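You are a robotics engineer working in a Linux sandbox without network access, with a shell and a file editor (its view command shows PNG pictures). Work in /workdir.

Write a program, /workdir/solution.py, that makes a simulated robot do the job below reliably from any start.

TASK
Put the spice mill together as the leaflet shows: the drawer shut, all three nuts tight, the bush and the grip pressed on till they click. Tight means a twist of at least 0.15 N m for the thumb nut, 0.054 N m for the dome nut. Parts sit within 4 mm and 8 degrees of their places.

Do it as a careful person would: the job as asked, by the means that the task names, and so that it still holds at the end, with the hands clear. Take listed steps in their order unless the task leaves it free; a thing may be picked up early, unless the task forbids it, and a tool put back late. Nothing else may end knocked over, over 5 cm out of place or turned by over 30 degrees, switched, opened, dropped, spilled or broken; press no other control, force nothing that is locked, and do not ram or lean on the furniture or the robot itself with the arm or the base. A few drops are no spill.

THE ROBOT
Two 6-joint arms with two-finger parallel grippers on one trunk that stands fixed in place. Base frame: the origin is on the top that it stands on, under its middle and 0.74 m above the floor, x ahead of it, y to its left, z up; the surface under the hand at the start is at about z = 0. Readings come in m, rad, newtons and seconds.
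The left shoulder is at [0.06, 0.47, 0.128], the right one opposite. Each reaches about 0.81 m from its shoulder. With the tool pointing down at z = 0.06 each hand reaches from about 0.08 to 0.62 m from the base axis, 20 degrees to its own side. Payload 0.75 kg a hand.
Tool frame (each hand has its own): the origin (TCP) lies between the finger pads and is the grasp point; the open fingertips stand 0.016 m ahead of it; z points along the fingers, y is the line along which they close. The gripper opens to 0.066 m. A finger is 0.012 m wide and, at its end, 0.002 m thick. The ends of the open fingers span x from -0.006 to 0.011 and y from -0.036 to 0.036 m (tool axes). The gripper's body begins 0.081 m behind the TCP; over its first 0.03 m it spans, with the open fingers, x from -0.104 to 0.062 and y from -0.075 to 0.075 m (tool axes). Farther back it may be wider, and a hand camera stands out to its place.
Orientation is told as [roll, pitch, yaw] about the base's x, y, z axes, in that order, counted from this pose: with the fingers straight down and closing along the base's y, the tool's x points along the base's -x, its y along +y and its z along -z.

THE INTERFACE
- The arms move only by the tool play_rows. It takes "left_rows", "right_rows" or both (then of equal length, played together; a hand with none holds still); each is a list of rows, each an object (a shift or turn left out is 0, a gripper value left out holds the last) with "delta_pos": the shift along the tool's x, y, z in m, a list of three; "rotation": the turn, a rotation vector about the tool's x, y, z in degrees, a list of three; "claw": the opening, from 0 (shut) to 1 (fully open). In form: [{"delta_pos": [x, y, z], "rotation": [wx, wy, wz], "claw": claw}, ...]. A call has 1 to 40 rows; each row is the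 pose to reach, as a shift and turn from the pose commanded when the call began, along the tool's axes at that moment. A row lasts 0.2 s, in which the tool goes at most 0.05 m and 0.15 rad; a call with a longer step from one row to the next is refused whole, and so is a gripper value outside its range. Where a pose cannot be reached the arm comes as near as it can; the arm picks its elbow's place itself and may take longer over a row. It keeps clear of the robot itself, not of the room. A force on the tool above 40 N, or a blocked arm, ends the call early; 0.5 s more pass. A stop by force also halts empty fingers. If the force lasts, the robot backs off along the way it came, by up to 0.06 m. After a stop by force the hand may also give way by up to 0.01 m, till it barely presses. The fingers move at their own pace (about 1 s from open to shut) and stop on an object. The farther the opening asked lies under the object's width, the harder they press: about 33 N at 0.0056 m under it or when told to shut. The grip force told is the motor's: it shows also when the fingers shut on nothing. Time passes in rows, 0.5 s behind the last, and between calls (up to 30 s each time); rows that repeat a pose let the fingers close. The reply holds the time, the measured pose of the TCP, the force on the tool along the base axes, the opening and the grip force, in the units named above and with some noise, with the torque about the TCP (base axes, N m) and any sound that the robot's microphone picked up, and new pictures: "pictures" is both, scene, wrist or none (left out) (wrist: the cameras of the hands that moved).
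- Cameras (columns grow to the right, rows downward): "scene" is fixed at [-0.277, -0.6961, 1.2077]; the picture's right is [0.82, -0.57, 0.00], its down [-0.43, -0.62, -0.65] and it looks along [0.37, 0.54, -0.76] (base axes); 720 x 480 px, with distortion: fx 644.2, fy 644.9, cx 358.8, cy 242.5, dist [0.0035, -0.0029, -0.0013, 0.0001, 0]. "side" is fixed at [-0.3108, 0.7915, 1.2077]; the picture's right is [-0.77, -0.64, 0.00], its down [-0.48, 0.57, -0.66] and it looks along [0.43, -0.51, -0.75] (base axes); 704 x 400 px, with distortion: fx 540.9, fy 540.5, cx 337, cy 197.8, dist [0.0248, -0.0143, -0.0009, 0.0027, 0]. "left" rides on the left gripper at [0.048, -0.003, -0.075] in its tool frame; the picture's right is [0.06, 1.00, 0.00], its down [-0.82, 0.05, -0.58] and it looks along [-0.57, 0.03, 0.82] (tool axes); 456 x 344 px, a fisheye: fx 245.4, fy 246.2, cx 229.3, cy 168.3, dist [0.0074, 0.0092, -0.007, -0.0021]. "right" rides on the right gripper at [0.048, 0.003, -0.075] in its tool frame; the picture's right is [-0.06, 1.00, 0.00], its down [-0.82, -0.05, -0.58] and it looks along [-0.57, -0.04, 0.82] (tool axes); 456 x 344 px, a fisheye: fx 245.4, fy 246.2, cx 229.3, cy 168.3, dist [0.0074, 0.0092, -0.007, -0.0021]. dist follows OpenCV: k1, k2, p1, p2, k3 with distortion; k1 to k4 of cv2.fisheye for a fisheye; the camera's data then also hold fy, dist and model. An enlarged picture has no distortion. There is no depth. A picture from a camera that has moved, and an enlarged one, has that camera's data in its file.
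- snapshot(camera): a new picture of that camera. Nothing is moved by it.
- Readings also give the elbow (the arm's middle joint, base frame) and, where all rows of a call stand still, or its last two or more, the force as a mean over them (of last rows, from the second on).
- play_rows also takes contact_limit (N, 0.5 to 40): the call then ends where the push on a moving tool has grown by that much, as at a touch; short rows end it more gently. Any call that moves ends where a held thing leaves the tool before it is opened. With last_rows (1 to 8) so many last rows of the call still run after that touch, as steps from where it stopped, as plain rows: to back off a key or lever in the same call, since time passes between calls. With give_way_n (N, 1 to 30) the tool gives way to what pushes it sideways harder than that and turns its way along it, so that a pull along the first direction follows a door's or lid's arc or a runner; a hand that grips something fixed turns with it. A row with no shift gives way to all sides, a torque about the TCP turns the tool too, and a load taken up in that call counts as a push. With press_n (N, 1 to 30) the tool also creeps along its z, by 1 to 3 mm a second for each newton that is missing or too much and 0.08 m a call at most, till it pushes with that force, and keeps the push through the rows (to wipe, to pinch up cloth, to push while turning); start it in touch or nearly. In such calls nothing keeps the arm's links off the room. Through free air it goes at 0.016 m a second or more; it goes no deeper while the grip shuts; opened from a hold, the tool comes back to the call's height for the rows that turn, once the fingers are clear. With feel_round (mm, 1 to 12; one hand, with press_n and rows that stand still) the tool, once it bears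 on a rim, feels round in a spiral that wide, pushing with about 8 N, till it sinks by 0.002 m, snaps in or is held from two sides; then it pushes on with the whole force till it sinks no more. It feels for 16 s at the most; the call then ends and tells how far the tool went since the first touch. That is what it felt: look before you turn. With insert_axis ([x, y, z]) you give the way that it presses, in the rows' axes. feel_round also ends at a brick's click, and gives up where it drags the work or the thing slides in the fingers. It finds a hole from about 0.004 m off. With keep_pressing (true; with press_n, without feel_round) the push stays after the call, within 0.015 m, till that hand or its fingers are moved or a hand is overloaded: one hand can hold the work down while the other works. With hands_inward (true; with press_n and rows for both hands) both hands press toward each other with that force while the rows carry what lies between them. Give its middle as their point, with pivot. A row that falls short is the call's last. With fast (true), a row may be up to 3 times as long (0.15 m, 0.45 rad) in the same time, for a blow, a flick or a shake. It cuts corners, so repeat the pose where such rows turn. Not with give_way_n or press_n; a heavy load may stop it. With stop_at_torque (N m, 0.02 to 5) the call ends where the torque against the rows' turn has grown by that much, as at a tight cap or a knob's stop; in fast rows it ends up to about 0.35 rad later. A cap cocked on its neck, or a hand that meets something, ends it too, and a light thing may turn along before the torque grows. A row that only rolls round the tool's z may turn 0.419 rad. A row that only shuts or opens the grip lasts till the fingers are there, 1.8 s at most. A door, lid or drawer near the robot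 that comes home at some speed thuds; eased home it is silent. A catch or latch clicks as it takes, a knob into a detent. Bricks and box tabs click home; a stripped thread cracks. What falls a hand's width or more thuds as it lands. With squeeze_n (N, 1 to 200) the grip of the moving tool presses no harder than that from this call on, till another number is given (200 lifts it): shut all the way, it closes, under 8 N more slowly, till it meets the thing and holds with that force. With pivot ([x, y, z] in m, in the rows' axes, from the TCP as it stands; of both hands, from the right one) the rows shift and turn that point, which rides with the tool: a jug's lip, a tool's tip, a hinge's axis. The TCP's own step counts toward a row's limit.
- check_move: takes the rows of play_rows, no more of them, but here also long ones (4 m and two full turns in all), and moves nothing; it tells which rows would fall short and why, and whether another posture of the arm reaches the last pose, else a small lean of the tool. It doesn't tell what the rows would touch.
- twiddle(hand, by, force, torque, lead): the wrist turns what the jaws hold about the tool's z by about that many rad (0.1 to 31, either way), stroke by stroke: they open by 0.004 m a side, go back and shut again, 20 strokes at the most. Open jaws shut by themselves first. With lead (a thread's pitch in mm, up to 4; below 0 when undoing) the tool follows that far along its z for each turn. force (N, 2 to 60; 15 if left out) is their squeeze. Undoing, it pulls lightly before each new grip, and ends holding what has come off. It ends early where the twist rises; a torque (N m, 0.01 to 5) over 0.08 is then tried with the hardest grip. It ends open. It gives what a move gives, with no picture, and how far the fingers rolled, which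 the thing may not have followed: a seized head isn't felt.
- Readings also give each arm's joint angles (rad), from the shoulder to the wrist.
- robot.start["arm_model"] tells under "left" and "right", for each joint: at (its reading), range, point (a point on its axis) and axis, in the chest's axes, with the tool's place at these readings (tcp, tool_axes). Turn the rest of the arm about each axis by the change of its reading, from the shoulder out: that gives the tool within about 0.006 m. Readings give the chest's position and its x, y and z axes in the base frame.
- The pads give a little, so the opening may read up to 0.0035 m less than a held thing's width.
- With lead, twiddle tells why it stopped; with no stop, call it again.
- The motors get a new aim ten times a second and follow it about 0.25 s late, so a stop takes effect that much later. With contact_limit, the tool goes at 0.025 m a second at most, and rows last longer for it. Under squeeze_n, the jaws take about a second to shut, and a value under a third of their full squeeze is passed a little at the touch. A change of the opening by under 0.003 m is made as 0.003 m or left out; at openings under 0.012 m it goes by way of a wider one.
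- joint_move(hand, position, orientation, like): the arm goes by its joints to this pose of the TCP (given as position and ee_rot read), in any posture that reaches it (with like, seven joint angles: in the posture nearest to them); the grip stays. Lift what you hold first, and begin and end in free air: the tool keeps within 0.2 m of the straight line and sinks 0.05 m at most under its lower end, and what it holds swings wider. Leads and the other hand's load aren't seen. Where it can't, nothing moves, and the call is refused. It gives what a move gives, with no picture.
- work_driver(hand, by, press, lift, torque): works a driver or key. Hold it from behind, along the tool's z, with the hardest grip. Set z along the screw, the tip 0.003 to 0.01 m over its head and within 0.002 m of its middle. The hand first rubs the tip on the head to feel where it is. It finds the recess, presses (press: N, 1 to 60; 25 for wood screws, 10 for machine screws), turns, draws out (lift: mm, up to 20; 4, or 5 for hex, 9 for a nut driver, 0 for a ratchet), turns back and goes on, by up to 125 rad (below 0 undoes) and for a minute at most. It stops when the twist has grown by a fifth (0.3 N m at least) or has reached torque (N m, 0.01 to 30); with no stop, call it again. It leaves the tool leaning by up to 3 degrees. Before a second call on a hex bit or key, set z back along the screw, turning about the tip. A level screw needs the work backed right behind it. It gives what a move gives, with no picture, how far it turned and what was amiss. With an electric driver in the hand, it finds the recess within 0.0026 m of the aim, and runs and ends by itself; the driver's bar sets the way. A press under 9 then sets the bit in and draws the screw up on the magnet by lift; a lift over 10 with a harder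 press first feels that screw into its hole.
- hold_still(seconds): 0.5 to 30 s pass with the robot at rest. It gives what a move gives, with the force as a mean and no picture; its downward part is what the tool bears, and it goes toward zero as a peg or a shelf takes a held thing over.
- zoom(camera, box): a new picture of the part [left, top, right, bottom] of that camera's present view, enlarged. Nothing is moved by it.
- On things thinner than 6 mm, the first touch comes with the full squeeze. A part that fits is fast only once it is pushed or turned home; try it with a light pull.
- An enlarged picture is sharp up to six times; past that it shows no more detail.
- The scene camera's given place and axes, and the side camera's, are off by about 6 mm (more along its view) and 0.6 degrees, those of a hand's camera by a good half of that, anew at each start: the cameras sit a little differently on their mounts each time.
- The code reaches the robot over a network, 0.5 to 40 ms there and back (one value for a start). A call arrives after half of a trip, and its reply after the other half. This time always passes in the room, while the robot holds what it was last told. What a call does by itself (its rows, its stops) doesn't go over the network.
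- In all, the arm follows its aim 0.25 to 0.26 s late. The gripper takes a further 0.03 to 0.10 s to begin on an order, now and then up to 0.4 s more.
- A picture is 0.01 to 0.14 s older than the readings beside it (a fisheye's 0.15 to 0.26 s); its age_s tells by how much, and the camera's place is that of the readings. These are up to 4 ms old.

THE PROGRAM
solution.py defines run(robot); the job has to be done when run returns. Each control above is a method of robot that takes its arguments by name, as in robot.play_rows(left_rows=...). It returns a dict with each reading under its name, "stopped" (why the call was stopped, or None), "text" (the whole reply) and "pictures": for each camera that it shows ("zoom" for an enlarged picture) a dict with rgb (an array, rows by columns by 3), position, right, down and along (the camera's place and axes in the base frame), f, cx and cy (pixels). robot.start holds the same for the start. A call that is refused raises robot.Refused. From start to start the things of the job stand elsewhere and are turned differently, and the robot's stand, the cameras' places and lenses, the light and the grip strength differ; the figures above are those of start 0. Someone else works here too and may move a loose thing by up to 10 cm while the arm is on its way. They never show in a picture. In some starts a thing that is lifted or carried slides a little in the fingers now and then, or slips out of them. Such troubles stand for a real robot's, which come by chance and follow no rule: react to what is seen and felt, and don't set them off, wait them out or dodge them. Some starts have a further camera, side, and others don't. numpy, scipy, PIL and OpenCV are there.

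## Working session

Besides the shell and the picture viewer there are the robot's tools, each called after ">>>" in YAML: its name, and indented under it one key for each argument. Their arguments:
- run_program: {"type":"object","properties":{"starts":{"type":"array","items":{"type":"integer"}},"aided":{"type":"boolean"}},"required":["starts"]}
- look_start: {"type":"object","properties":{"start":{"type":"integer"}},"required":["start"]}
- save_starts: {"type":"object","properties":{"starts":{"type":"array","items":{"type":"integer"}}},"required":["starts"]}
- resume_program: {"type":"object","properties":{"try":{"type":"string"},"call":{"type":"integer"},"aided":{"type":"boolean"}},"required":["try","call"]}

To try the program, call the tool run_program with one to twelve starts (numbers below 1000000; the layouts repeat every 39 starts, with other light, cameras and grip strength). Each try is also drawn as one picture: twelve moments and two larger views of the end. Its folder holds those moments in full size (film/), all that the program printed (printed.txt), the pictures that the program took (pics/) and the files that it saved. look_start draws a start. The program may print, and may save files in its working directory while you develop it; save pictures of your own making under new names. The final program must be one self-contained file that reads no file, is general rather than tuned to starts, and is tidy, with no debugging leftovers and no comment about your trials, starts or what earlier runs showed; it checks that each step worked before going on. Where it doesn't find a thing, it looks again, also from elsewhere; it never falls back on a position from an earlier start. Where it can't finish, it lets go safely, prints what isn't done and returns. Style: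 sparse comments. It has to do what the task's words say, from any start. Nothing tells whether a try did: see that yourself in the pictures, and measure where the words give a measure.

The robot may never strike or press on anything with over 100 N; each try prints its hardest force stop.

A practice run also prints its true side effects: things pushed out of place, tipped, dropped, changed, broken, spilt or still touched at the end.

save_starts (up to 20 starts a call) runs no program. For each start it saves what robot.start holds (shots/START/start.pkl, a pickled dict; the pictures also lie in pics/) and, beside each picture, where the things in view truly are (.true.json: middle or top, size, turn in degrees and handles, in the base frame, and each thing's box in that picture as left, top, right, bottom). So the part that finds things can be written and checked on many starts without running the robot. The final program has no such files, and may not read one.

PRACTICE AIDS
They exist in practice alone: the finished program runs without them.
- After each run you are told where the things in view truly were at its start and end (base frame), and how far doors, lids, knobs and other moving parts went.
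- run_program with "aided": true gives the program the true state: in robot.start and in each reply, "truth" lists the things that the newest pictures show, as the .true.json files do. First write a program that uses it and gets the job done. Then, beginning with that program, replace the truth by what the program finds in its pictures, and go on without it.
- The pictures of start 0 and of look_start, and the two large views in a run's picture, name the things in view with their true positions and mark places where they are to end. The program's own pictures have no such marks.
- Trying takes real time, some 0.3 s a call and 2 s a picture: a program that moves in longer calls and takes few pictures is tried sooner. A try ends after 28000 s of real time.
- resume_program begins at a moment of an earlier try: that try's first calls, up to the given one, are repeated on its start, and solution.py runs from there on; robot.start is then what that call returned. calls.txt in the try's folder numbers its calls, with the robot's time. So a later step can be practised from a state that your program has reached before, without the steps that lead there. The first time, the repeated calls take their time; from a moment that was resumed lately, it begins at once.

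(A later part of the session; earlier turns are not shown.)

```bash
cd /workdir && cat src/job.py
```

```text
# ---------------------------------------------------------------- handling

RISE = 0.055
Way = collections.namedtuple('Way', 'cost arm grasp start goal')
LANE = Block((-180, -60), (-35, 35), (0, 60))
SEARCH = [0.001 * math.sqrt(k) * rz(2.4 * k)[:, 0] for k in range(6)]


def strain(q):
    return (0.6 * abs(q[3]) + 3 * max(0, abs(q[5]) - 2.2) + 8 * max(0, 0.7 + BEND - q[2])
            + 5 * max(0, 0.6 - q[4]) + 8 * max(0, q[4] - 2.05))


class Seat:
    """Where a part goes: its equivalent poses, the way out of them, and how far out (mm) it is free of the mill."""

    def __init__(self, poses, free, out=EZ):
        self.poses, self.free, self.out = poses, free * MM, out

    def stations(self, T):
        """The seat, the tightest place on the way out, and a place to look from."""
        at = lambda d: shift(*self.out * d) @ T
        return [T, at(self.free / 2 if self.out is EZ else self.free), shift(z=0.025) @ at(self.free + 0.003)]


class Hands(Finder):
    spare = 0.012

    def spread(self, grasp):
        return min(OPEN, grasp.width + self.spare)

    def cost(self, arm, poses, opening, blocks, close=()):
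        """How awkward it is to pass through these tool poses; the close blocks may be all but touched."""
        qs = [arm.solve(T) for T in poses]
        if any(q is None or q[2] < BEND + 0.3 for q in qs):
            return math.inf
        hand, gap = hand_balls(opening), 0.008
        for q in qs:
            gap = leeway(arm, q, hand, blocks, gap)
            if gap < 0.002 or clearance(arm_balls(arm, q, hand), [TABLE, *close], 0.001) < 0.0004:
                return math.inf
        failures = sum(norm((S - poses[0])[:3, 3]) < 0.012 and norm(S[:3, :3] - poses[0][:3, :3]) < 0.3 for S in self.shunned)
        return max(map(strain, qs)) + 0.2 * (8 - gap / MM)**2 + 2 * failures

    def ways_in(self, kind, T):
        back = shift(z=-0.022) if kind is HOPPER else np.eye(4)
        return [T, T @ back, shift(z=RISE / 2) @ T @ back, shift(z=RISE) @ T @ back]

    def pick_cost(self, arm, part, T, grasp, blocks):
        """The best of the part's equivalent poses to take it in by this grasp."""
        kind, G, best = part.kind, grasp.T, (math.inf, None)
        by_wall = grasp.width < 0.006
        own = [] if by_wall else [b.placed(T) for b in kind.blocks]
        if kind.round and not kind.stands(T):
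            level = T @ pose(rz(math.atan2(T[2, 1], T[2, 0])))
            starts = [(abs(a) / 10, level @ t @ pose(rz(a * DEG))) for t in turns(2) for a in (0, -15, 15)]
        else:
            starts = [(0, T @ t) for t in turns(24 if kind.round else 2 if kind is BRIDGE else 1)]
        for extra, S in starts:
            if (S @ G)[2, 2] < -0.4 and extra < best[0]:
                best = min(best, (extra + self.cost(arm, self.ways_in(kind, S @ G), self.spread(grasp), blocks, own), S), key=first)
        return best

    def seat_cost(self, arm, part, seat, G, skip):
        stack = [p for p in self.parts if p.fitted]
        blocks = [b for b in self.obstacles([part, *stack, *skip]) if b not in FRAME_BLOCKS]
        if any(clearance(as_balls(apply(S, part.kind.points)), blocks) < 0.004 for S in seat.stations(seat.poses[0])):
            return math.inf, None
        blocks, close = blocks + POST_BLOCKS, BODY_BLOCKS + [b for p in stack for b in p.blocks()]
        costs = [(self.cost(arm, [S @ G for S in seat.stations(T)], part.kind.width + 0.008, blocks, close), T) for T in seat.poses]
        return min(costs, key=first)

    def endings(self, part, seat, skip=()):
        """The ways to put the part in its seat; with no seat, all ways to carry it."""
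        if seat is None:
            return [Way(grasp.cost, arm, grasp, None, None) for arm in self.arms for grasp in part.kind.holds]
        ways = [Way(grasp.cost + cost, arm, grasp, None, goal) for arm in self.arms for grasp in part.kind.grasps
                for cost, goal in [self.seat_cost(arm, part, seat, grasp.T, skip)]]
        return sorted((w for w in ways if w.cost < math.inf), key=first)

    def ways(self, part, T, endings, skip=()):
        """Those of the endings that can begin with taking the part at T, the best first."""
        blocks = self.obstacles([part, *skip])
        ways = [w._replace(cost=w.cost + cost, start=start) for w in endings
                for cost, start in [self.pick_cost(w.arm, part, T, w.grasp, blocks)]]
        return sorted((w for w in ways if w.cost < math.inf), key=first)

    def spots(self, part, rest, arms, keep_free):
        """Poses for the part to rest so on free table, the handiest first."""
        kind = part.kind
        P = self.cells[HANDY & self.clean]
        blocks = self.obstacles([part]) + keep_free + ([] if kind is DRAWER else [LANE])
        room = np.min([b.distance(P + [0, 0, z]) for b in blocks for z in (0, 0.07)], 0) - kind.radius
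        reach = [np.linalg.norm(P[:, :2] - apply(arm.base, SHOULDER[arm.side])[:2], axis=1) for arm in arms]
        cost = np.max(np.abs(np.array(reach) - 0.35), 0)**2 * 10 + 8 * np.maximum(0, 0.06 - room)
        cost += 0.3 * np.linalg.norm(P - part.middle, axis=1)
        yaws = np.arange(1 if kind.stands(rest) else 8) * math.pi / 4
        return (kind.on_table(rest, P[i], yaw) for i in np.argsort(cost) if room[i] > 0.015 for yaw in yaws)

    def relay(self, part, rest, endings, keep_free=()):
        """A way to lay the part down so that one of the endings can begin."""
        carries = [w for w in self.endings(part, None) if abs(tilt(w.grasp.T) + tilt(rest) - 180) < 66]
        firsts, found = self.ways(part, part.T, carries), []
        blocks = self.obstacles([part])
        for giver, taker in itertools.product(self.arms, self.arms):
            gives, takes = [w for w in firsts if w.arm is giver][:4], [w for w in endings if w.arm is taker][:4]
            enough = len(found) + 4
            for spot in itertools.islice(self.spots(part, rest, (giver, taker), list(keep_free)), 200 if gives and takes else 0):
                later = self.ways(part, spot, takes)
                found += sorted((w._replace(cost=w.cost + cost + later[0].cost, goal=goal) for w in gives if later
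                                 for cost, goal in [self.pick_cost(giver, part, spot, w.grasp, blocks)] if cost < math.inf), key=first)[:1]
                if len(found) >= enough:
                    break
        return min(found, key=first, default=None)

    def plan(self, part, seat):
        """What to move next for the part to reach its seat, and how; in a tight place the fingers open less."""
        for self.spare in (0.012, 0.007):
            move = self.next_move(part, seat)
            if move:
                return move
        raise Trouble('no way to take the %s to its place' % part.kind.name)

    def next_move(self, part, seat):
        endings = self.endings(part, seat)
        ways = self.ways(part, part.T, endings)
        if ways and ways[0].cost < 6:
            return part, ways[0], True
        relay = self.relay(part, part.kind.rests[0], endings)
        if ways and (relay is None or relay.cost + 3 > ways[0].cost):
            return part, ways[0], True
        carry = self.endings(part, None)
        if relay is None and abs(tilt(part.T) - tilt(part.kind.rests[0])) > 30 and len(part.kind.rests) > 1:
            relay = self.relay(part, part.kind.rests[1], [w for w in carry if 120 < tilt(w.grasp.T) < 150])
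        if relay:
            return part, relay, False
        spot = part.middle if endings else seat.stations(seat.poses[0])[1][:3, 3]
        near = sorted((p for p in self.parts if p is not part and not p.fitted and p.kind.holds), key=lambda p: norm(p.middle - spot))[:5]
        choice = lambda skip: len(self.ways(part, part.T, carry, skip) if endings else self.endings(part, seat, skip))
        now = choice(())
        for skip in itertools.chain(*(itertools.combinations(near, n) for n in range(1, 6))):
            if choice(skip) > now:
                for other in skip:
                    way = self.relay(other, other.kind.rests[0], self.endings(other, None), [Block(60, None, (0, 50), spot[:2] / MM)])
                    if way:
                        return other, way, False
        return None

    def pinch(self, arm, part, grasp):
        """Comes down on the part and shuts the fingers; tells whether they hold it."""
        kind, T = part.kind, part.T @ grasp.T
        self.tried = T = shift(z=max(0, 0.0006 - apply(T, hand_balls(grasp.width)[:, :3])[:, 2].min())) @ T
        hop = -0.012 * T[:3, 2] if kind is HOPPER else HOP
        near = T @ shift(z=-0.022) if kind is HOPPER else shift(z=min(0.03, apply(part.T, kind.points)[:, 2].max() + 0.003)) @ T
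        arm.claw(self.spread(grasp))
        if (arm.go(arm.line(near)) and arm.settle(near, PAD, np.array([1.5, 1.5, 3]), 1.5, hop)
                and arm.nudge(arm.error(T, PAD)[0] * 0.9, speed=0.5) and arm.settle(T, PAD, 0.7, 0.8, hop)):
            arm.claw(0, squeeze_n=200)
        if arm.opening < 0.0008 or abs(arm.opening - grasp.width + 0.001) > 0.003:
            arm.claw(self.spread(grasp))
            arm.go(arm.line(near), speed=0.5)
            self.rise(arm, RISE)
            return False
        arm.held, arm.grasp, arm.planned, arm.carrying = part, inv(part.T) @ arm.T, grasp, arm.opening
        arm.grasp = arm.grasp @ shift(y=(inv(arm.grasp) @ grasp.T)[1, 3])
        return True

    def take(self, arm, part, grasp, start):
        """Lifts the part, provided that it still lies as it did."""
        kind, above = part.kind, self.ways_in(part.kind, start @ grasp.T)[-1]
        self.park(self.other(arm))
        part.T = start
        self.travel(arm, arm.solve(above), claw=OPEN if self.cost(arm, [above], OPEN, self.obstacles()) < math.inf else self.spread(grasp))
        if not self.sight(arm, part):
            self.shunned.append(start @ grasp.T)
            self.lose(part, part.middle)
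            return False
        part.T = part.T @ min(turns(360 if kind.round else 2 if kind is BRIDGE else 1), key=lambda t: -np.trace(inv(start) @ part.T @ t))
        if norm((part.middle - apply(start, kind.middle)) / [7, 7, 2.5]) > MM or norm(offset(start, part.T)[3:]) > 10 * DEG:
            return False
        if not self.pinch(arm, part, grasp):
            raise Trouble('the fingers missed the %s' % kind.name)
        if part.aloft:
            arm.go(arm.line(shift(*0.025 * part.T[:3, 2]) @ arm.T), speed=0.3)
        self.rise(arm, RISE)
        return True

    def lose(self, part, near):
        self.parts, self.lost_near = [p for p in self.parts if p is not part], near
        self.strayed.add(part.kind)

    def check_hold(self, arm):
        """Measures how the part sits in the fingers."""
        part, kind = arm.held, arm.held.kind
        view, others = arm.zoom(apply(self.place(part), kind.points), 0.008), self.bodies(arm, arm.T[:3, 3], part)
        before, axes, pads = inv(arm.grasp @ arm.mount), inv(arm.grasp)[:3, :3], inv(arm.mount) @ shift(*PAD - 0.004 * EZ)

        def best(poses, mm, deg):
            if len(poses) > 5:
                poses = sorted(poses, key=lambda T: -coarse(view, kind.shape, T, others, 3)[1])[:3]
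            return max((fit(view, kind.shape, T, others, mm, deg, axes)[::2] for T in poses), key=lambda f: f[1])

        def slid(T, xs, zs, rolls, pitches):
            moves = itertools.product(xs, [0], zs, rolls, pitches, [0])
            return [moved(pads, np.array(d) * np.repeat([MM, DEG], 3)) @ inv(pads) @ T for d in moves]

        if kind is HOPPER:
            mm, deg = (2, 2, 2), (6, 6, 6)
            T, score = best(slid(before, [0], [0], (-8, -4, 0, 4, 8), (-8, -4, 0, 4, 8)), mm, deg)
        else:
            mm, deg = (1.5, 0.5, 1.5), (1, 4, 1)
            T, score = best([before @ pose(rz(a * DEG)) for a in ((0, -3, 3, -7, 7) if kind is CRANK else (0,))], (1, 0.5, 0.4), (1, 3, 1))
        U, other = best(slid(T, (-3, 0, 3), (0, 2, 4, 7), [0], range(-18, 19, 6)), mm, deg)
        say('  hold?', score, other, six(offset(pads, U @ inv(T) @ pads)))
        if other > 1.12 * score + 0.01:
            T, score = U, other
        if score < 0.2:
            view = arm.zoom([apply(arm.T, PAD)], 1.5 * kind.radius)
            U, other = best(slid(before, (-4, 0, 4), (0, 4, 8), [0], range(-90, 91, 5)), mm, deg)
            say('  hold??', score, other, six(offset(pads, U @ inv(before) @ pads)))
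            if other > 1.3 * score + 0.02:
                T, score = U, other
        if score > 0.14:
            arm.grasp = inv(arm.mount @ T @ pose(rz(-offset(before, T)[5] * kind.round)))
        elif self.failures < 3:
            raise Trouble('the %s does not show where it should be held' % kind.name)

    def hover(self, arm, seat, goal):
        """Takes the held part to where the camera sees past it to its seat."""
        T, blocks = seat.stations(goal)[-1] @ arm.grasp, self.blocks(arm)
        ahead = unit((T @ arm.mount)[:3, 2] * [1, 1, 0]) * (seat.out is EZ)
        mouth = goal[:3, 3] + seat.out * seat.free + [0.007 * rz(a)[:, 0] - z * EZ for a in range(6) for z in (0, 0.015)]
        bodies, places = [arm.hand(), (arm.held.kind.shape, inv(arm.grasp @ arm.mount))], []
        for on, aside in itertools.product((0.02, 0.01, 0), (0, 0.025, -0.025)):
            U = shift(*ahead * on + np.cross(EZ, ahead) * aside) @ T
            X = apply(inv(U @ arm.mount), mouth)
            hidden = np.mean(first_hit(bodies, 0 * X, X) < 1)
            if arm.solve(U) is not None:
                places.append((hidden + 4 * abs(aside) - 4 * on + 2 * (self.cost(arm, [U], arm.opening, blocks) == math.inf), arm.solve(U)))
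        self.tried = goal @ arm.grasp
        self.travel(arm, min(places, key=first, default=(0, None))[1])
        self.check_hold(arm)
        slid = norm(offset(arm.planned.T, arm.grasp) / np.repeat([MM, DEG], 3)) > 4
        chosen = Seat([goal], seat.free / MM, seat.out)
        if slid and self.failures < 4 and self.seat_cost(arm, arm.held, chosen, arm.grasp, ())[0] == math.inf:
            raise Trouble('the %s has slid in the fingers' % arm.held.kind.name)

    def depth(self, arm, goal, out):
        return (self.place(arm.held)[:3, 3] - goal[:3, 3]) @ out

    def feed(self, arm, goal, out, end=0.0, push=4.0, step=0.008):
        """Moves the held part along its way until it is at the end or pushes with so many newtons; tells how far it is short."""
        now, ahead, idle = self.depth(arm, goal, out), 0.0, arm.force @ out
        while now > end + 0.0005 and ahead < 0.002 * push + 0.004:
            size = min(now - end + 0.001, step, 0.003 if ahead > 0.002 else step)
            aside = goal[:3, 3] + out * now - self.place(arm.held)[:3, 3]
            if not arm.nudge(aside * max(0, 0.6 - 0.0006 / norm(aside)) - out * size, speed=0.25):
                break
            before, now = now, self.depth(arm, goal, out)
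            slow = before - now < 0.6 * size
            ahead = size - (before - now) + ahead * slow
            if slow and arm.force @ out - idle > push:
                break
        return now - end

    def rub(self, arm, radius, yaw):
        """Circles and rocks the held part on what it rests on, so that it finds its way in."""
        phases = np.linspace(0, math.pi, 37)[1:-1]
        moves = [(radius * MM * math.sin(a)**0.5 * rz(10 * a)[:, 0], yaw * DEG * math.sin(2 * a) * EZ) for a in phases]
        arm.sway([*moves, (np.zeros(3), np.zeros(3))], inv(arm.grasp)[:3, 3])

    def enter(self, arm, mouth, depth, mm=0.4, deg=1.0, yaw=0):
        """Gets the held part so deep (mm) past the pose where it first can touch."""
        for k, aside in enumerate(SEARCH):
            T = shift(*aside) @ mouth
            if k:
                arm.nudge(0.014 * EZ, speed=0.4)
                self.check_hold(arm)
            if not self.poise(arm, shift(z=0.003) @ T, mm, deg):
                break
            for again in (True, False):
                if self.feed(arm, T, EZ, -depth * MM) < min(0.002, depth * MM / 2):
                    return
                if again:
                    self.rub(arm, 2.5, yaw * min(k + 1, 3))
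        raise Trouble('the %s does not go in' % arm.held.kind.name)

    def home(self, arm, goal, beyond, slack=3.5):
        """Lowers the held part into its seat, at most so far (mm) beyond it or short of it."""
        for _ in range(3):
            if self.feed(arm, goal, EZ, -beyond * MM) < (beyond + slack) * MM and norm((self.place(arm.held) - goal)[:2, 3]) < 0.0065:
                return
            self.rub(arm, 1.5, 0)
        raise Trouble('the %s does not go home' % arm.held.kind.name)

    def sight_fitted(self, arm, part, play):
        """Corrects a fitted part's place, which is known to within play (mm) sideways."""
        view, others = arm.zoom([part.middle], 0.025 + play * MM), self.bodies(arm, part.middle, part)
        T = arm.camera @ fit(view, part.kind.shape, inv(arm.camera) @ part.T, others, (play, play, 1), (1, 1, 1), np.eye(3), play)[0]
        say('  top', (apply(T, part.kind.middle) - part.middle) * 1000)
        part.T = shift(*(apply(T, part.kind.middle) - part.middle)[:2]) @ part.T

    def press(self, part, opening, play, most):
        """Presses the part down with the fingertips until something clicks, with so many newtons at most."""
        top = lambda: apply(part.T, (0, 0, part.kind.points[:, 2].max()))
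        blocks, ways = self.obstacles([p for p in self.parts if p.fitted]), []
        close = [b for p in self.parts if p.fitted and p is not part for b in p.blocks()]
        for arm, swing, lean, roll in itertools.product(self.arms, (0, -30, 30, -60, 60), np.arange(0, 25, 3) * DEG, (0, math.pi)):
            corner = PAD + [0.005 * math.cos(roll) * (lean > 0), 0, 0]
            T = pose(attitude(arm.heading(top()) + swing * DEG, lean, roll), top()) @ shift(*-corner)
            ways.append((self.cost(arm, [T, shift(z=0.05) @ T], opening, blocks, close) + lean * 10 + abs(swing) / 100, arm, T, corner))
        cost, arm, T, corner = min(ways, key=first)
        if cost == math.inf:
            raise Trouble('no way to press the %s' % part.kind.name)
        self.park(self.other(arm))
        self.travel(arm, arm.solve(shift(z=0.05) @ T), claw=0.03)
        self.sight_fitted(arm, part, play)
        T, snaps = shift(*top() - apply(T, corner)) @ T, self.heard('snap')
        arm.claw(opening)
        arm.go(arm.line(shift(z=0.003) @ T), speed=0.5)
        if arm.settle(shift(z=0.003) @ T, corner, np.array([0.8, 0.8, 1.5]), 0.8):
            arm.nudge(-0.006 * EZ, speed=0.25)
            for newtons in range(10, most + 1, 5):
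                going = self.heard('snap') == snaps and arm.push(-newtons * EZ, corner)
                say('  press', newtons, arm.force, (apply(arm.T, corner) - top()) * 1000)
                if not going:
                    break
        arm.relax()
        self.rise(arm, 0.06)

    def poise(self, arm, T, mm, deg, nose=(0, 0, 0)):
        """Brings the held part down to T; tells whether nothing was in the way."""
        return (arm.go(arm.line(shift(z=0.008) @ T @ arm.grasp), speed=0.5) and arm.go(arm.line(T @ arm.grasp), speed=0.3)
                and arm.settle(T @ arm.grasp, apply(inv(arm.grasp), nose), np.array([mm, mm, mm + 0.8]), deg))

    def lay(self, arm, goal, slack):
        """Lays the held part down, unless it is stopped more than slack (mm) over the table."""
        part = arm.held
        self.travel(arm, arm.solve(shift(z=RISE) @ goal @ arm.grasp))
        self.poise(arm, shift(z=0.004) @ goal, 2, 2)
        if self.feed(arm, goal, EZ, -0.001, 2) > slack * MM:
            self.clean &= np.linalg.norm(self.cells - goal[:3, 3], axis=1) > 0.12
            raise Trouble('something is in the way of the %s' % part.kind.name)
        self.release(arm)
        part.T = shift(*(part.T - goal)[:2, 3]) @ goal

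    def put_down(self, arm, slack):
        part, blocks = arm.held, self.obstacles([arm.held])
        choices = (arm.planned._replace(T=arm.grasp), 5), (arm.planned, 5), (arm.planned, math.inf)
        for rest, (grasp, limit) in itertools.product(part.kind.rests, choices):
            for spot in itertools.islice(self.spots(part, rest, [arm], []), 200):
                cost, goal = self.pick_cost(arm, part, spot, grasp, blocks)
                if cost < limit:
                    arm.grasp = grasp.T
                    return self.lay(arm, goal, slack)
        raise Trouble('no place to put the %s down' % part.kind.name)

    def free_hand(self, arm, slack):
        """Takes the hand off the mill, and lays down what it carries."""
        arm.relax()
        if not arm.carrying or arm.held.fitted:
            arm.claw(arm.opening + 0.01)
            if arm.held and not arm.held.fitted:
                self.lose(arm.held, arm.T[:3, 3])
            arm.held = None
        self.rise(arm, max(0.27 - arm.T[2, 3], 0.01) if norm(arm.T[:2, 3]) < 0.1 else max(0.08 - arm.T[2, 3], 0.01))
        if arm.held:
            self.put_down(arm, slack)

    def free_hands(self):
        for arm in self.arms:
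            for slack in (12, 100, 100, 100):
                with contextlib.suppress(Trouble, arm.robot.Refused):
                    self.free_hand(arm, slack)
                if not arm.held:
                    break
            else:
                raise Unfinished('the %s cannot be laid down' % arm.held.kind.name)

    def release(self, arm, leave=0.06):
        part = arm.held
        part.T = self.place(part)
        arm.relax()
        arm.claw(arm.planned.width + 0.008)
        arm.held = None
        if part.kind is HOPPER:
            arm.go(arm.line(arm.T @ shift(z=-0.022)), speed=0.5)
        self.rise(arm, leave)

    def rise(self, arm, height):
        """Goes straight up, drawing the hand in where the arm's reach ends."""
        inward = -rz(arm.heading(arm.T[:3, 3]))[:, 0]
        for back in np.arange(5) * 0.15:
            T = shift(*(EZ + back * inward) * height) @ arm.T
            q = arm.approach(T)
            if q is not None and q[2] > BEND + 0.2:
                break
        arm.go(arm.line(T, 0.6), speed=0.6, rest=1)
```

```bash
cd /workdir && cat src/vis.py && ls runs/050_start323 && cat runs/050_start323/pics/934_zoom.json && cat ck.py
```

```text
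# ---------------------------------------------------------------- shapes

class Lathe:
    """A turned solid: (r, z) corners in mm, counter-clockwise round its section."""

    def __init__(self, profile, at=(0, 0, 0), R=None, soft=()):
        self.pr = np.array(profile, float) / 1000
        self.T = pose(R, np.array(at) / 1000)
        self.soft = soft
        a, b = self.pr, np.roll(self.pr, -1, 0)
        keep = (a[:, 0] > 0) | (b[:, 0] > 0)
        self.a, self.b = a[keep], b[keep]

    def hits(self, P, D):
        o, d = (P - self.T[:3, 3]) @ self.T[:3, :3], D @ self.T[:3, :3]
        dz = np.where(np.abs(d[:, 2]) < 1e-9, 1e-9, d[:, 2])
        best = np.full(len(P), np.inf)
        dd, od, oo = (d[:, :2]**2).sum(1), (o[:, :2] * d[:, :2]).sum(1), (o[:, :2]**2).sum(1)
        for (r0, z0), (r1, z1) in zip(self.a, self.b):
            if abs(z1 - z0) < 1e-6:
                t = (z0 - o[:, 2]) / dz
                rr = oo + 2 * od * t + dd * t * t
                best = np.where((t > 0) & (t < best) & (rr >= min(r0, r1)**2) & (rr <= max(r0, r1)**2), t, best)
                continue
            k = (r1 - r0) / (z1 - z0)
            u, v = r0 + k * (o[:, 2] - z0), k * dz
            A, B, C = dd - v * v, od - u * v, oo - u * u
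            A = np.where(np.abs(A) < 1e-12, 1e-12, A)
            disc = B * B - A * C
            half = np.sqrt(np.maximum(disc, 0))
            for t in ((-B - half) / A, (-B + half) / A):
                z = o[:, 2] + t * dz
                best = np.where((disc > 0) & (t > 0) & (t < best) & (z >= min(z0, z1)) & (z <= max(z0, z1)), t, best)
        return best

    def edges(self, eye, step):
        """Rows of edge point, tangent, outward normal and whether the point lies on the outline."""
        e = (eye - self.T[:3, 3]) @ self.T[:3, :3]
        out, n = [], len(self.pr)
        for i, (r, z) in enumerate(self.pr):
            (rp, zp), (rn, zn) = self.pr[i - 1], self.pr[(i + 1) % n]
            n0, n1 = unit([z - zp, rp - r]), unit([zn - z, r - rn])
            if r > 0:
                m = max(12, int(2 * math.pi * r / step))
                a = (np.arange(m) + 0.5) * 2 * math.pi / m
                c, s, one = np.cos(a), np.sin(a), np.ones(m)
                P, N = np.c_[r * c, r * s, z * one], unit(n0 + n1)
                v = e - P
                rad = v[:, 0] * c + v[:, 1] * s
                outline = (rad * n0[0] + v[:, 2] * n0[1]) * (rad * n1[0] + v[:, 2] * n1[1]) < 0
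                rows = np.c_[P, -s, c, 0 * one, N[0] * c, N[0] * s, N[1] * one, outline]
                out.append(rows[outline] if i in self.soft else rows)
            length = math.hypot(rn - r, zn - z)
            if zn > z + 1e-6 and max(r, rn) > 0:
                cos = -(n1[1] * (e[2] - z) - n1[0] * r) / (n1[0] * max(math.hypot(e[0], e[1]), 1e-9))
                if abs(cos) < 1:
                    m = max(1, round(length / step))
                    t = (np.arange(m) + 0.5) / m
                    for a in math.atan2(e[1], e[0]) + np.array([1, -1]) * math.acos(cos):
                        c, s = math.cos(a), math.sin(a)
                        rr = r + (rn - r) * t
                        rest = [(rn - r) * c / length, (rn - r) * s / length, (zn - z) / length, n1[0] * c, n1[0] * s, n1[1], 1]
                        out.append(np.c_[rr * c, rr * s, z + (zn - z) * t, np.tile(rest, (m, 1))])
        E = np.vstack(out)
        R = self.T[:3, :3].T
        return np.c_[apply(self.T, E[:, :3]), E[:, 3:6] @ R, E[:, 6:9] @ R, E[:, 9]]


class Hull:
    """The convex hull of some corners, in mm."""

    def __init__(self, corners):
        self.V = np.array(corners, float) / 1000
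        h = ConvexHull(self.V)
        self.planes = np.unique(h.equations.round(7), axis=0)
        self.lines = []
        for i, (face, others) in enumerate(zip(h.simplices, h.neighbors)):
            for k, j in enumerate(others):
                if j > i and h.equations[i, :3] @ h.equations[j, :3] < 0.99:
                    a, b = self.V[np.delete(face, k)]
                    self.lines.append((a, b, h.equations[i, :3], h.equations[j, :3]))

    def hits(self, P, D):
        den = D @ self.planes[:, :3].T
        den = np.where(np.abs(den) < 1e-12, 1e-12, den)
        t = -(P @ self.planes[:, :3].T + self.planes[:, 3]) / den
        t0, t1 = np.where(den < 0, t, -np.inf).max(1), np.where(den > 0, t, np.inf).min(1)
        return np.where((t0 < t1) & (t1 > 0), np.maximum(t0, 0), np.inf)

    def edges(self, eye, step):
        out = [np.zeros((0, 10))]
        for a, b, n0, n1 in self.lines:
            f0, f1 = n0 @ (eye - a) > 0, n1 @ (eye - a) > 0
            if f0 or f1:
                m = max(1, round(np.linalg.norm(b - a) / step))
                t = (np.arange(m)[:, None] + 0.5) / m
                out.append(np.c_[a + (b - a) * t, np.tile([*unit(b - a), *unit(n0 + n1), f0 != f1], (m, 1))])
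        return np.vstack(out)


def box(xs, ys, zs):
    return Hull([(x, y, z) for x in xs for y in ys for z in zs])


def tube(r_in, r_out, z0, z1, at=(0, 0, 0)):
    return Lathe([(r_in, z0), (r_out, z0), (r_out, z1), (r_in, z1)], at)


def first_hit(bodies, P, D):
    best = np.full(len(P), np.inf)
    for shape, T in bodies:
        o, d = (P - T[:3, 3]) @ T[:3, :3], D @ T[:3, :3]
        for solid in shape:
            best = np.minimum(best, solid.hits(o, d))
    return best


# ---------------------------------------------------------------- pictures

class View:
    """A picture; points and poses handed to it are in its camera's frame."""

    def __init__(self, pic):
        self.rgb = pic['rgb']
        self.h, self.w = self.rgb.shape[:2]
        self.f = np.array([pic['f'], pic.get('fy', pic['f'])])
        self.c = np.array([pic['cx'], pic['cy']])
        self.fisheye = pic.get('model') == 'fisheye'
        self.k = pic.get('dist', [0] * 5)
        self.maps = {}
        self.smooth = cv2.GaussianBlur(self.rgb.astype(np.float32), (0, 0), 0.7)
        self.log = np.log(self.smooth + 20)

    def bend(self, t):
        k, u = self.k, t * t
        return 1 + u * (k[0] + u * (k[1] + (u * (k[2] + u * k[3]) if self.fisheye else 0)))

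    def pixels(self, P):
        r = np.maximum(np.hypot(P[:, 0], P[:, 1]), 1e-9)
        t = np.arctan2(r, P[:, 2]) if self.fisheye else np.minimum(r / np.maximum(P[:, 2], 1e-6), 20)
        return P[:, :2] * (t * self.bend(np.minimum(t, 1.3)) / r)[:, None] * self.f + self.c

    def rays(self, px):
        u = (px - self.c) / self.f
        r = t = np.maximum(np.hypot(u[:, 0], u[:, 1]), 1e-9)
        for _ in range(4):
            t = r / self.bend(np.minimum(t, 1.3))
        t = t if self.fisheye else np.arctan(t)
        return np.c_[u * (np.sin(t) / r)[:, None], np.cos(t)]

    def inside(self, px, margin=3):
        ok = (px[:, 0] > margin) & (px[:, 1] > margin) & (px[:, 0] < self.w - 1 - margin) & (px[:, 1] < self.h - 1 - margin)
        return ok & (np.linalg.norm(px - self.c, axis=1) < 250) if self.fisheye else ok

    def sample(self, image, px):
        n = px.size // 2
        sheet = np.resize(px.astype(np.float32), (n // 256 + 1, 256, 2))
        values = cv2.remap(image, sheet, None, cv2.INTER_LINEAR, borderMode=cv2.BORDER_REPLICATE)
        return values.reshape(-1, *image.shape[2:])[:n].reshape(px.shape[:-1] + image.shape[2:])

    def outline(self, shape, T, others=(), spacing=5, only=False):
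        """Visible edge points of a shape: own-frame points, pixels, outward normals, outline flags."""
        eye = inv(T)[:3, 3]
        step = spacing * np.linalg.norm(eye) / self.f[0]
        E = np.vstack([solid.edges(eye, step) for solid in shape])
        P = apply(T, E[:, :3])
        px = self.pixels(P)
        keep = self.inside(px) & (P[:, 2] > 0.005) & ((E[:, 9] > 0) | (not only))
        E, P, px = E[keep], P[keep], px[keep]
        Q = P + E[:, 6:9] @ T[:3, :3].T * 3e-4
        dist = np.linalg.norm(Q, axis=1)
        keep = first_hit([(shape, T), *others], Q, -Q / dist[:, None]) > dist
        tangent = self.pixels(P + E[:, 3:6] @ T[:3, :3].T * 1e-4) - px
        size = np.linalg.norm(tangent, axis=1)
        keep &= size > 0.2e-4 * self.f[0] / dist
        n = np.c_[tangent[:, 1], -tangent[:, 0]] / np.maximum(size, 1e-12)[:, None]
        n *= np.where(((self.pixels(Q) - px) * n).sum(1) < 0, -1, 1)[:, None]
        return E[keep, :3], px[keep], n[keep], E[keep, 9] > 0

    def peaks(self, px, n, reach):
        """Offsets and strengths of the strongest colour steps along each normal."""
        s = np.arange(-reach - 2, reach + 3)
        line = px[:, None] + s[None, :, None] * n[:, None]
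        side = np.c_[-n[:, 1], n[:, 0]][:, None]
        prof = sum(self.sample(self.smooth, line + k * side) for k in (-2, -1, 0, 1, 2)) / 5
        g = np.linalg.norm(prof[:, 2:] - prof[:, :-2], axis=2) / 2
        a, b, c = g[:, :-2], g[:, 1:-1], g[:, 2:]
        top = np.where((b >= a) & (b > c), b, 0) / (prof[:, 2:-2].mean(2) + 20)
        off = s[2:-2] + 0.5 * (a - c) / np.minimum(a - 2 * b + c, -1e-9) * (top > 0)
        idx = np.argsort(-top, axis=1)[:, :4]
        return np.take_along_axis(off, idx, 1), np.take_along_axis(top, idx, 1)


def responses(view, scale):
    """For eight edge directions, how clearly the picture shows such an edge near each pixel."""
    im = cv2.GaussianBlur(cv2.resize(view.log, None, fx=1 / scale, fy=1 / scale, interpolation=cv2.INTER_AREA), (0, 0), 0.6)
    gx, gy = cv2.Sobel(im, -1, 1, 0, scale=0.125), cv2.Sobel(im, -1, 0, 1, scale=0.125)
    xx, xy, yy = (gx * gx).sum(2), (gx * gy).sum(2), (gy * gy).sum(2)
    size = np.sqrt(xx + yy)
    gain = size / (size + 0.06) / (xx + yy + 1e-9)
    maps = []
    for a in np.arange(8) * math.pi / 4:
        m = np.maximum((xx - yy) * math.cos(a) + 2 * xy * math.sin(a), 0) * gain
        m = cv2.GaussianBlur(cv2.dilate(m.astype(np.float32), np.ones((3, 3))), (0, 0), 0.8)
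        maps.append(m - 0.7 * cv2.GaussianBlur(m, (0, 0), 6))
    return maps


def shifts(view, px, n, w, reach, scale, gate):
    """Scores of an outline at all shifts within reach (pixels)."""
    if scale not in view.maps:
        view.maps[scale] = responses(view, scale)
    r = math.ceil(reach / scale)
    gate = 1 if gate is None else cv2.resize(gate, view.maps[scale][0].shape[::-1], interpolation=cv2.INTER_AREA)
    maps = [np.pad(m * gate, r + 2) for m in view.maps[scale]]
    at = np.round((px + 0.5) / scale - 0.5).astype(int) + 2
    bins = np.round(np.arctan2(n[:, 1], n[:, 0]) * 8 / math.pi).astype(int) % 8
    total = np.zeros((2 * r + 1, 2 * r + 1), np.float32)
    for (x, y), b, k in zip(at, bins, w):
        total += k * maps[b][y:y + 2 * r + 1, x:x + 2 * r + 1]
    return total / (w.sum() + 3), r


def coarse(view, shape, T, others, reach, scale=3, gate=None):
    """Shifts a shape across the picture to where its edges show best; the gate weighs the pixels."""
    _, px, n, ol = view.outline(shape, T, others, max(7, 1.5 * scale))
    if len(px) < 5:
        return T, 0.0
    total, r = shifts(view, px, n, np.where(ol, 1, 0.5), reach, scale, gate)
    y, x = np.unravel_index(total.argmax(), total.shape)
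    mid = px.mean(0)
    a, b = view.rays(np.array([mid, mid + np.array([x - r, y - r]) * scale]))
    return pose(rot(np.cross(a, b))) @ T, total.max()


def refine(view, shape, T, prior, others=(), reaches=(10, 5, 3), only=False):
    """Fits a pose to the picture's edges, or only to the outline; gives pose, information and score. prior: (pose, information)."""
    for reach in reaches:
        P, px, n, ol = view.outline(shape, T, others, only=only)
        if len(px) < 5:
            return T, prior[1], 0.0
        off, g = view.peaks(px, n, reach)
        w0 = g / (g + 0.04) * np.where(ol, 1, 0.6)[:, None] * (g > 0.012)
        for sigma in reach * np.array([0.6, 0.45, 0.3, 0.22]):
            X = apply(T, P)
            now = view.pixels(X)
            G = np.stack([((view.pixels(X + 1e-5 * e) - now) * n).sum(1) for e in T[:3, :3].T], 1) / 1e-5
            J = np.c_[G, np.cross(P, G)]
            r = off + ((px - now) * n).sum(1)[:, None]
            w = w0 / (1 + (r / sigma)**2)**2
            pick = w.argmax(1)[:, None]
            r, w = np.take_along_axis(r, pick, 1)[:, 0], np.take_along_axis(w, pick, 1)[:, 0]
            H = (J.T * w) @ J / 4
            T = moved(T, np.linalg.solve(H + prior[1], J.T @ (w * r) / 4 - prior[1] @ offset(prior[0], T)))
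    return T, H, w.sum() / (len(w) + 6)
calls.txt
film
film.png
pics
printed.txt
solution.py
{"position": [0.3316, -0.0899, 0.3473], "right": [0.5734, 0.819, -0.0179], "down": [0.7733, -0.5484, -0.3181], "along": [-0.2704, 0.1685, -0.9479], "f": 527.4, "cx": 52.2, "cy": 178.2, "age_s": 0.217}"""from ck import * ; job = get('018_start2','left_nut')"""
from dev import *
import types, io
g=load('src/geo.py','src/vis.py','src/arm.py','src/room.py','src/parts.py','src/scene.py','src/find.py','src/job.py','src/steps.py')
globals().update({k:v for k,v in g.items() if k!='__name__'})
m=types.ModuleType('sol'); m.__dict__.update(g); sys.modules['sol']=m
np.set_printoptions(linewidth=200,suppress=True,precision=2)
class Up(pickle.Unpickler):
    def persistent_load(self,i): return [None,*KINDS,*FRAME_BLOCKS,*FIXTURES][i]
def get(run,name):
    n,blob=pickle.load(open('/workdir/runs/%s/ck_%s.pkl'%(run,name),'rb'))
    return Up(io.BytesIO(blob)).load()
```

```bash
cd /workdir && cat src/scene.py && cat src/main.py && cat /tmp/after249.py; cat mk.sh final.sh
```

```text
# ---------------------------------------------------------------- seeing

HEART = np.array([0, 0, 0.07])
BACK = Block((0, 200), (-350, 350), (0, 300), T=shift(0.14) @ pose(ry(26 * DEG)))


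def post(arm, heading, reach, height, lean=0.0):
    """A posture by the hand's bearing from its own shoulder, counted toward the other arm (degrees)."""
    a = heading * DEG * SIGN[arm.side]
    place = [*(SHOULDER[arm.side][:2] + reach * np.array([math.cos(a), math.sin(a)])), height]
    return ik(arm.side, pose(attitude(a, lean * DEG), place))


def fit(view, shape, T, others, mm, deg, R, reach=0):
    """Fits a pose known to within mm and deg along the axes in which R is its attitude."""
    start = T
    if reach:
        start = pose(T[:3, :3], coarse(view, shape, T, others, reach * MM * view.f[0] / norm(T[:3, 3]))[0][:3, 3])
    return refine(view, shape, start, (T, info(np.array(mm), np.array(deg), R)), others, (10, 6, 4, 3))


def flats(view, T):
    """For each degree of turn, how clearly the upper edges of the spindle's square show round the pose T."""
    eye, scores = unit(inv(T)[:2, 3]), np.zeros(90)
    out, along = np.meshgrid(np.arange(2.6, 4.7, 0.1), np.arange(-3, 3.1, 0.25), indexing='ij')
    P = np.c_[out.ravel(), along.ravel(), np.zeros(out.size)] * MM
    for a in range(360):
        R = rz(a * DEG)
        profile = view.sample(view.log, view.pixels(apply(T, P @ R.T))).reshape(*out.shape, 3).mean(1)
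        scores[a % 90] += (np.diff(profile, axis=0)**2).sum() * np.clip((R[:2, 0] @ eye - 0.2) / 0.3, 0, 1)
    return scores / scores.mean()


def seek_frame(view, T0, others):
    """The mill's frame in a picture, from a guess that may be some centimetres and degrees off."""
    shape, up = FRAME + PLINTH, T0[:3, 2]
    for reach in (140, 50):
        tries = [coarse(view, shape, pose(rz(a), (0, 0, dz)) @ T0, others, reach)
                 for dz in (-0.025, 0, 0.025) for a in np.arange(-2, 3) * 0.06]
        T = max(tries, key=lambda t: t[1])[0]
        seen, guessed = apply(T, HEART), apply(T0, HEART)
        T0 = shift(*seen * (guessed @ up) / (seen @ up) - guessed) @ T0
    for size, scale in ((1, 3), (1, 3), (0.5, 2), (0.5, 2)):
        C = shift(*apply(T, HEART))
        moves = [np.zeros(6)] + [s * size * d for d in np.diag([0, 0, 0.015, 0.07, 0.07, 0.035])[2:] for s in (1, -1)]
        T = max((coarse(view, shape, moved(C, d) @ inv(C) @ T, others, 16, scale) for d in moves), key=lambda t: t[1])[0]
    return refine(view, FRAME, T, (T0, info(30, 6)), others, (8, 6, 4, 3, 2))


class Scene:
    """What is known of the room. Once the mill is found, its frame is the room's."""

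    def __init__(self, robot):
        self.arms = [Arm(robot, side) for side in ('left', 'right')]
        self.origin = np.eye(4)
        self.parts, self.fixed = [], []
        self.shunned, self.strayed, self.square = [], set(), np.zeros(90)
        self.lost_near = self.tried = self.nut = None
        self.failures = 0

    def other(self, arm):
        return self.arms[arm is self.arms[0]]

    def obstacles(self, skip=()):
        return self.fixed + [b for p in self.parts if p not in skip for b in p.blocks()]

    def blocks(self, arm):
        return self.obstacles([arm.held]) + arm_blocks(self.other(arm))

    def bodies(self, arm, point, skip=None):
        """All that can hide something near the point from the arm's camera."""
        C = inv(arm.camera)
        near = [p for p in self.parts if p is not skip and norm((apply(self.place(p), p.kind.middle) - point)[:2]) < 0.2]
        return [arm.hand(), (FRAME + PLINTH, C)] + [(p.kind.shape, C @ self.place(p)) for p in near]

    def place(self, part):
        return next((arm.T @ inv(arm.grasp) for arm in self.arms if arm.held is part), part.T)

    def heard(self, sound):
        return sum(arm.sounds[sound] for arm in self.arms)

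    def travel(self, arm, q, claw=None):
        """Takes the arm round all that is known; the fingers close before it sets off and open once it is there."""
        if q is None:
            raise Trouble('a pose is out of reach')
        if claw is not None and claw < arm.opening - 0.003:
            arm.claw(claw)
        hand = hand_balls(arm.opening)
        if arm.held:
            hand = np.vstack([hand, as_balls(apply(inv(arm.grasp), arm.held.kind.points))])
        blocks = self.blocks(arm) + [TABLE]
        for _ in range(3):
            for margin, speed in ((0.02, 1.0), (0.012, 0.5), (0.005, 0.3)):
                path = route(arm, q, blocks, hand, margin)
                if path:
                    break
            else:
                raise Trouble('no free way for the %s arm' % arm.side)
            if arm.go(path, speed=speed, rest=2):
                if claw is not None and claw > arm.opening + 0.001:
                    arm.claw(claw)
                return
        raise Trouble('the %s arm was stopped: %s' % (arm.side, arm.stopped))

    def free(self, arm, q):
        return leeway(arm, q, hand_balls(OPEN), self.obstacles() + [TABLE], 0.04) > 0.03

    def park(self, arm):
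        q = post(arm, 0, 0.2, 0.27)
        if np.abs(arm.q - q).max() > 0.1:
            self.travel(arm, q)

    def outlooks(self, arm, target, views):
        """Takes the camera to those views of the target, as swing, slant and distance, that it can reach."""
        for swing, slant, distance, *roll in views:
            q = arm.solve(arm.gaze(target, arm.heading(target) + swing * DEG, slant * DEG, distance, sum(roll) * DEG))
            if q is not None and self.free(arm, q):
                self.travel(arm, q, claw=OPEN)
                yield

    def dark_patch(self, arm):
        """Where on the table the arm's picture shows the most dark wood."""
        x, y = np.meshgrid(np.arange(0.1, 0.6, 0.01), np.arange(-0.45, 0.45, 0.01))
        P = np.c_[x.ravel(), y.ravel(), np.full(x.size, 0.06)]
        px = arm.wide.pixels(apply(inv(arm.camera), P))
        colour = arm.wide.sample(arm.wide.log, px)
        colour -= np.median(arm.wide.log[:100, 100:-100], (0, 1))
        dark = (colour[:, 1] < -0.35) & (colour[:, 0] - colour[:, 1] > 0.08) & arm.wide.inside(px)
        mass = cv2.GaussianBlur(dark.reshape(x.shape).astype(np.float32), (0, 0), 4)
        return mass.max(), P[mass.argmax()] * [1, 1, 0]

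    def find_mill(self):
        for heading in (60, 35, 80):
            found = []
            for arm in self.arms:
                self.travel(arm, post(arm, heading, 0.22, 0.28, 18))
                arm.see_fingers(arm.snapshot())
                mass, spot = self.dark_patch(arm)
                found.append((mass / norm(spot - SHOULDER[arm.side]), spot, arm))
            for _, spot, arm in sorted(found, key=lambda f: -f[0]):
                q = arm.solve(arm.gaze(spot + HEART, arm.heading(spot), 45 * DEG, 0.33))
                if q is None:
                    continue
                self.travel(arm, q)
                T, _, score = seek_frame(arm.zoom([spot + HEART], 0.15), inv(arm.camera) @ shift(*spot), [arm.hand()])
                if score > 0.22:
                    W = arm.camera @ T
                    return pose(rz(bearing(W[:3, 0])), W[:3, 3] * [1, 1, 0])
        raise Trouble('the mill was not found')

    def calibrate(self, arm):
        """Looks at the mill from several sides to learn the arm's true geometry."""
        shots = []
        for _ in self.outlooks(arm, HEART, ((0, 45, 0.32), (-25, 45, 0.3, 17), (25, 45, 0.3, -17), (0, 65, 0.33), (0, 28, 0.28),
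                                            (-12, 35, 0.26, -30), (12, 58, 0.26, 30), (0, 55, 0.38), (-15, 60, 0.38))):
            if len(arm.mounts) < 4:
                arm.see_fingers(arm.snapshot())
            view = arm.zoom([HEART], 0.135)
            T, H, score = seek_frame(view, inv(arm.camera), [arm.hand()])
            if score > 0.22:
                shots.append((arm.read, view))
                arm.sights.append((arm.read, T, root(H, 0.25, 0.1)))
                arm.calibrate(self.origin)
            if len(shots) == 6:
                break
        if len(shots) < 3:
            raise Trouble('the %s camera does not see the mill well enough' % arm.side)
        arm.sights = []
        for read, view in shots:
            T = inv(arm.at(read + arm.zero) @ arm.mount)
            T, H, _ = refine(view, FRAME, T, (T, info(20, 4)), [arm.hand()], (6, 4, 3, 2))
            arm.sights.append((read, T, root(H, 0.25, 0.1)))
        arm.calibrate(self.origin)

    def anchor(self, origin):
        self.origin = origin
        self.fixed = [b.placed(origin) for b in FIXTURES] + FRAME_BLOCKS + [BACK]

    def settle_in(self):
        self.origin, self.fixed = np.eye(4), list(FIXTURES)
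        for arm in self.arms:
            arm.base, arm.zero, arm.sights = np.eye(4), np.zeros(6), []
            arm.hold()
        self.anchor(inv(self.find_mill()))
        for arm in self.arms:
            arm.base = self.origin
        for arm in self.arms:
            self.park(self.other(arm))
            self.calibrate(arm)
        left, right = (apply(arm.base, SHOULDER[arm.side]) for arm in self.arms)
        self.anchor(pose(rz(bearing(left - right) - math.pi / 2), (left + right) * [0.5, 0.5, 0]) @ shift(-SHOULDER['left'][0]))
        self.park(self.arms[1])

    def sight_frame(self, arm, point):
        """The correction that the mill's frame, seen round this point, asks for."""
        view = arm.zoom([point], 0.09)
        hand, _, *parts = self.bodies(arm, point)
        T, _, score = fit(view, FRAME, inv(arm.camera), [hand, *parts], (0.7, 0.7, 0.3), (0.1, 0.1, 0.3), np.eye(3))
        return arm.camera @ T if score > 0.27 else np.eye(4)

    def sight_spindle(self, arm, spindle, play):
        """Finds how the spindle leans, its tip being within play (mm) of where it was; gives the picture and the fit's score."""
        view = arm.zoom(apply(spindle.T, [(0, 0, 0.1), (0, 0, LENGTH)]), (play + 10) * MM)
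        C, others = inv(arm.camera), self.bodies(arm, HEART, spindle)
        grid = np.arange(-(play // 4), play // 4 + 1) * 4
        leans = [moved(spindle.T, np.r_[0, 0, 0, x, y, 0] * MM / LENGTH) for x in grid for y in grid if math.hypot(x, y) <= play]
        leans.sort(key=lambda T: -coarse(view, SPINDLE.shape, C @ T, others, 6)[1])
        prior = C @ spindle.T, info(np.array([0.5, 0.5, 0.3]), np.array([play / 3, play / 3, 1]))
        fits = [refine(view, SPINDLE.shape, C @ T, prior, others, (10, 6, 4, 3)) for T in (spindle.T, *leans[:3])]
        T, _, score = max(fits, key=lambda f: f[2] / (1 + tilt(arm.camera @ f[0]) / 15))
        if score > 0.12:
            spindle.T = arm.camera @ T
        return view, score


def run(robot):
    job = Job(robot)
    for done, name in enumerate(Job.STEPS):
        try:
            job.attempt(getattr(job, name))
        except Unfinished as reason:
            print('Stopped: %s. Not done: %s.' % (reason, ', '.join(Job.STEPS[done:]).replace('_', ' ')))
                job.free_hands()
                job.withdraw()
            return
    print('The spice mill is together.')

left, right = job.arms
right.claw(0.035); job.rise(right, 0.08)
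left.go(left.line(left.T @ shift(z=-0.05), 0.6), speed=0.5); job.rise(left, 0.12)
job.fixed = list(FIXTURES) + [Block(90, None, (0, 210), (335, 0))]
job.park(right); job.park(left)
def mock(self):
    for kind, T in ((DRAWER, SHUT), (SPINDLE, shift(z=0.056)), (RING, shift(z=0.088)), (HOPPER, shift(z=0.0945)), (BRIDGE, shift(z=0.1323) @ pose(rz(math.pi / 2))),
                    (THUMB_NUT, shift(0, 0.062, 0.1404)), (THUMB_NUT, shift(0, -0.062, 0.1404)), (BUSH, shift(z=0.135)), (SPACER, shift(z=0.151)), (COLLAR, shift(z=0.162)),
                    (CRANK, shift(z=0.171)), (DOME_NUT, shift(z=0.183))):
        p = Part(kind, T); p.fitted = True; self.parts.append(p)
    p.turned = 9.9; self.nut = (self.arms[1], p); self.arms[0].sounds["snap"] += 1
Job.mock = mock
Job.STEPS = ["settle_in", "mock", "survey", "dome_nut", "grip", "press_grip", "aim_crank", "withdraw"]
def fault(old, self, *a, count=[0], **k):
    if "squeeze_n" in k:
        count[0] += 1
        if count[0] in (1, 3):
            say("FAULT"); self.nudge(np.array([0, 0, 0.022]), speed=0.3); self.nudge(np.array([-0.004, 0 if count[0] == 1 else -0.011, 0]), speed=0.3)
    return old(self, *a, **k)
hook(Arm, "roll")(fault)
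#!/bin/bash
# mk.sh [last step] [run dir] [step to resume]
cd /workdir
if [ -n "$2" ]; then R="('/workdir/runs/$2/ck_$3.pkl', '${4:-$3}')"; python3 -c "import pickle;print('call',pickle.load(open('/workdir/runs/$2/ck_$3.pkl','rb'))[0])"; else R=None; fi
printf "\nRESUME = $R\nLAST = '$1'\nAFTER = '''$AFTER'''\n" > /tmp/cfg.py
./build.sh src/geo.py src/vis.py src/arm.py src/room.py src/parts.py src/scene.py src/find.py src/job.py src/steps.py exp/log.py exp/mills.py exp/truth.py /tmp/cfg.py exp/dev.py
#!/bin/bash
cd /workdir
cat src/geo.py src/vis.py src/arm.py src/room.py src/parts.py src/scene.py src/find.py src/job.py src/steps.py src/main.py | grep -v -E '^\s*say\(' > solution.py
python3 -m py_compile solution.py; grep -n -E 'say\(|traceback|six\(' solution.py; wc solution.py
```

```bash
cd /workdir && cat runs/050_start323/printed.txt | cut -c1-400 | head -40; sed -n 1,60p dev.py; grep -n -A8 -E '^(CRANK|GRIP) ' src/parts.py
```

```text
Stopped: the grip does not click. Not done: press grip, aim crank, withdraw.
import sys,os,pickle,glob,json,time
def load(*files):
    g={'__name__':'sol'}
    src=''.join(open('/workdir/'+f).read() for f in files)
    open('/tmp/_dev_src.py','w').write(src)
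    exec(compile(src,'/tmp/_dev_src.py','exec'),g)
    return g
132:CRANK = Kind(
133-    'crank',
134-    [Lathe([(0, 0), (11.95, 0), (11.95, 11.3), (0, 11.3)]), box((-3.8, 3.8), (-3.8, 3.8), (11.2, 11.32)),
135-     box((10, 73), (-5.6, 5.6), (0, 7.95)),
136-     Lathe([(0, 0), (9.95, 0), (9.95, 8), (3, 8), (3, 23), (2, 24), (0, 24)], (80.3, 0, 0), soft=(4,))],
137-    [Block(12, None, (0, 11.3)), Block((0, 80), (-5.6, 5.6), (0, 8)),
138-     Block(10, None, (0, 8), (80.3, 0)), Block(3, None, (0, 24), (80.3, 0))],
139-    23, astride((0, 0, 7), 2.5, 10, leans=(-20, -10, 0, 5, 10, 15, 20, 30)), round=False, also={11.2: both_ways((38, 0, 5), 1.5)})
140-DOME_NUT = turned('dome nut', [(0, 0), (10.8, 0), (10.8, 12), (9, 12), (9, 14.2), (6.6, 17.5), (0, 19)], 21.5, coaxial(7.5, 2),
--
142:GRIP = turned('grip', [(2.8, 0), (11, 0), (12.3, 13.3), (14.2, 26.2), (11.3, 33.4), (0, 33.4), (0, 15), (2.8, 15)], 27.6,
143-              crosswise((24,), (7, 4), -50), soft=(2, 3), rest=lying(84.5, 17, 11.8), falls=[0, 180],
144-              also={27.6: crosswise((24,), (6,), 90, ACROSS), 24.3: [(G, cost + 2) for G, cost in crosswise((10,), (6,), 90, ACROSS)]})
145-WOOD = Kind('spindle block', [box((-35, 35), (-35, 35), (0, 22))], [Block((-35, 35), (-35, 35), (0, 22))], 70, [], round=False)
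146-KINDS = [DRAWER, SPINDLE, RING, HOPPER, BRIDGE, THUMB_NUT, BUSH, SPACER, COLLAR, CRANK, DOME_NUT, GRIP, WOOD]
147-
148-
149-class Part:
150-    def __init__(self, kind, T):
```

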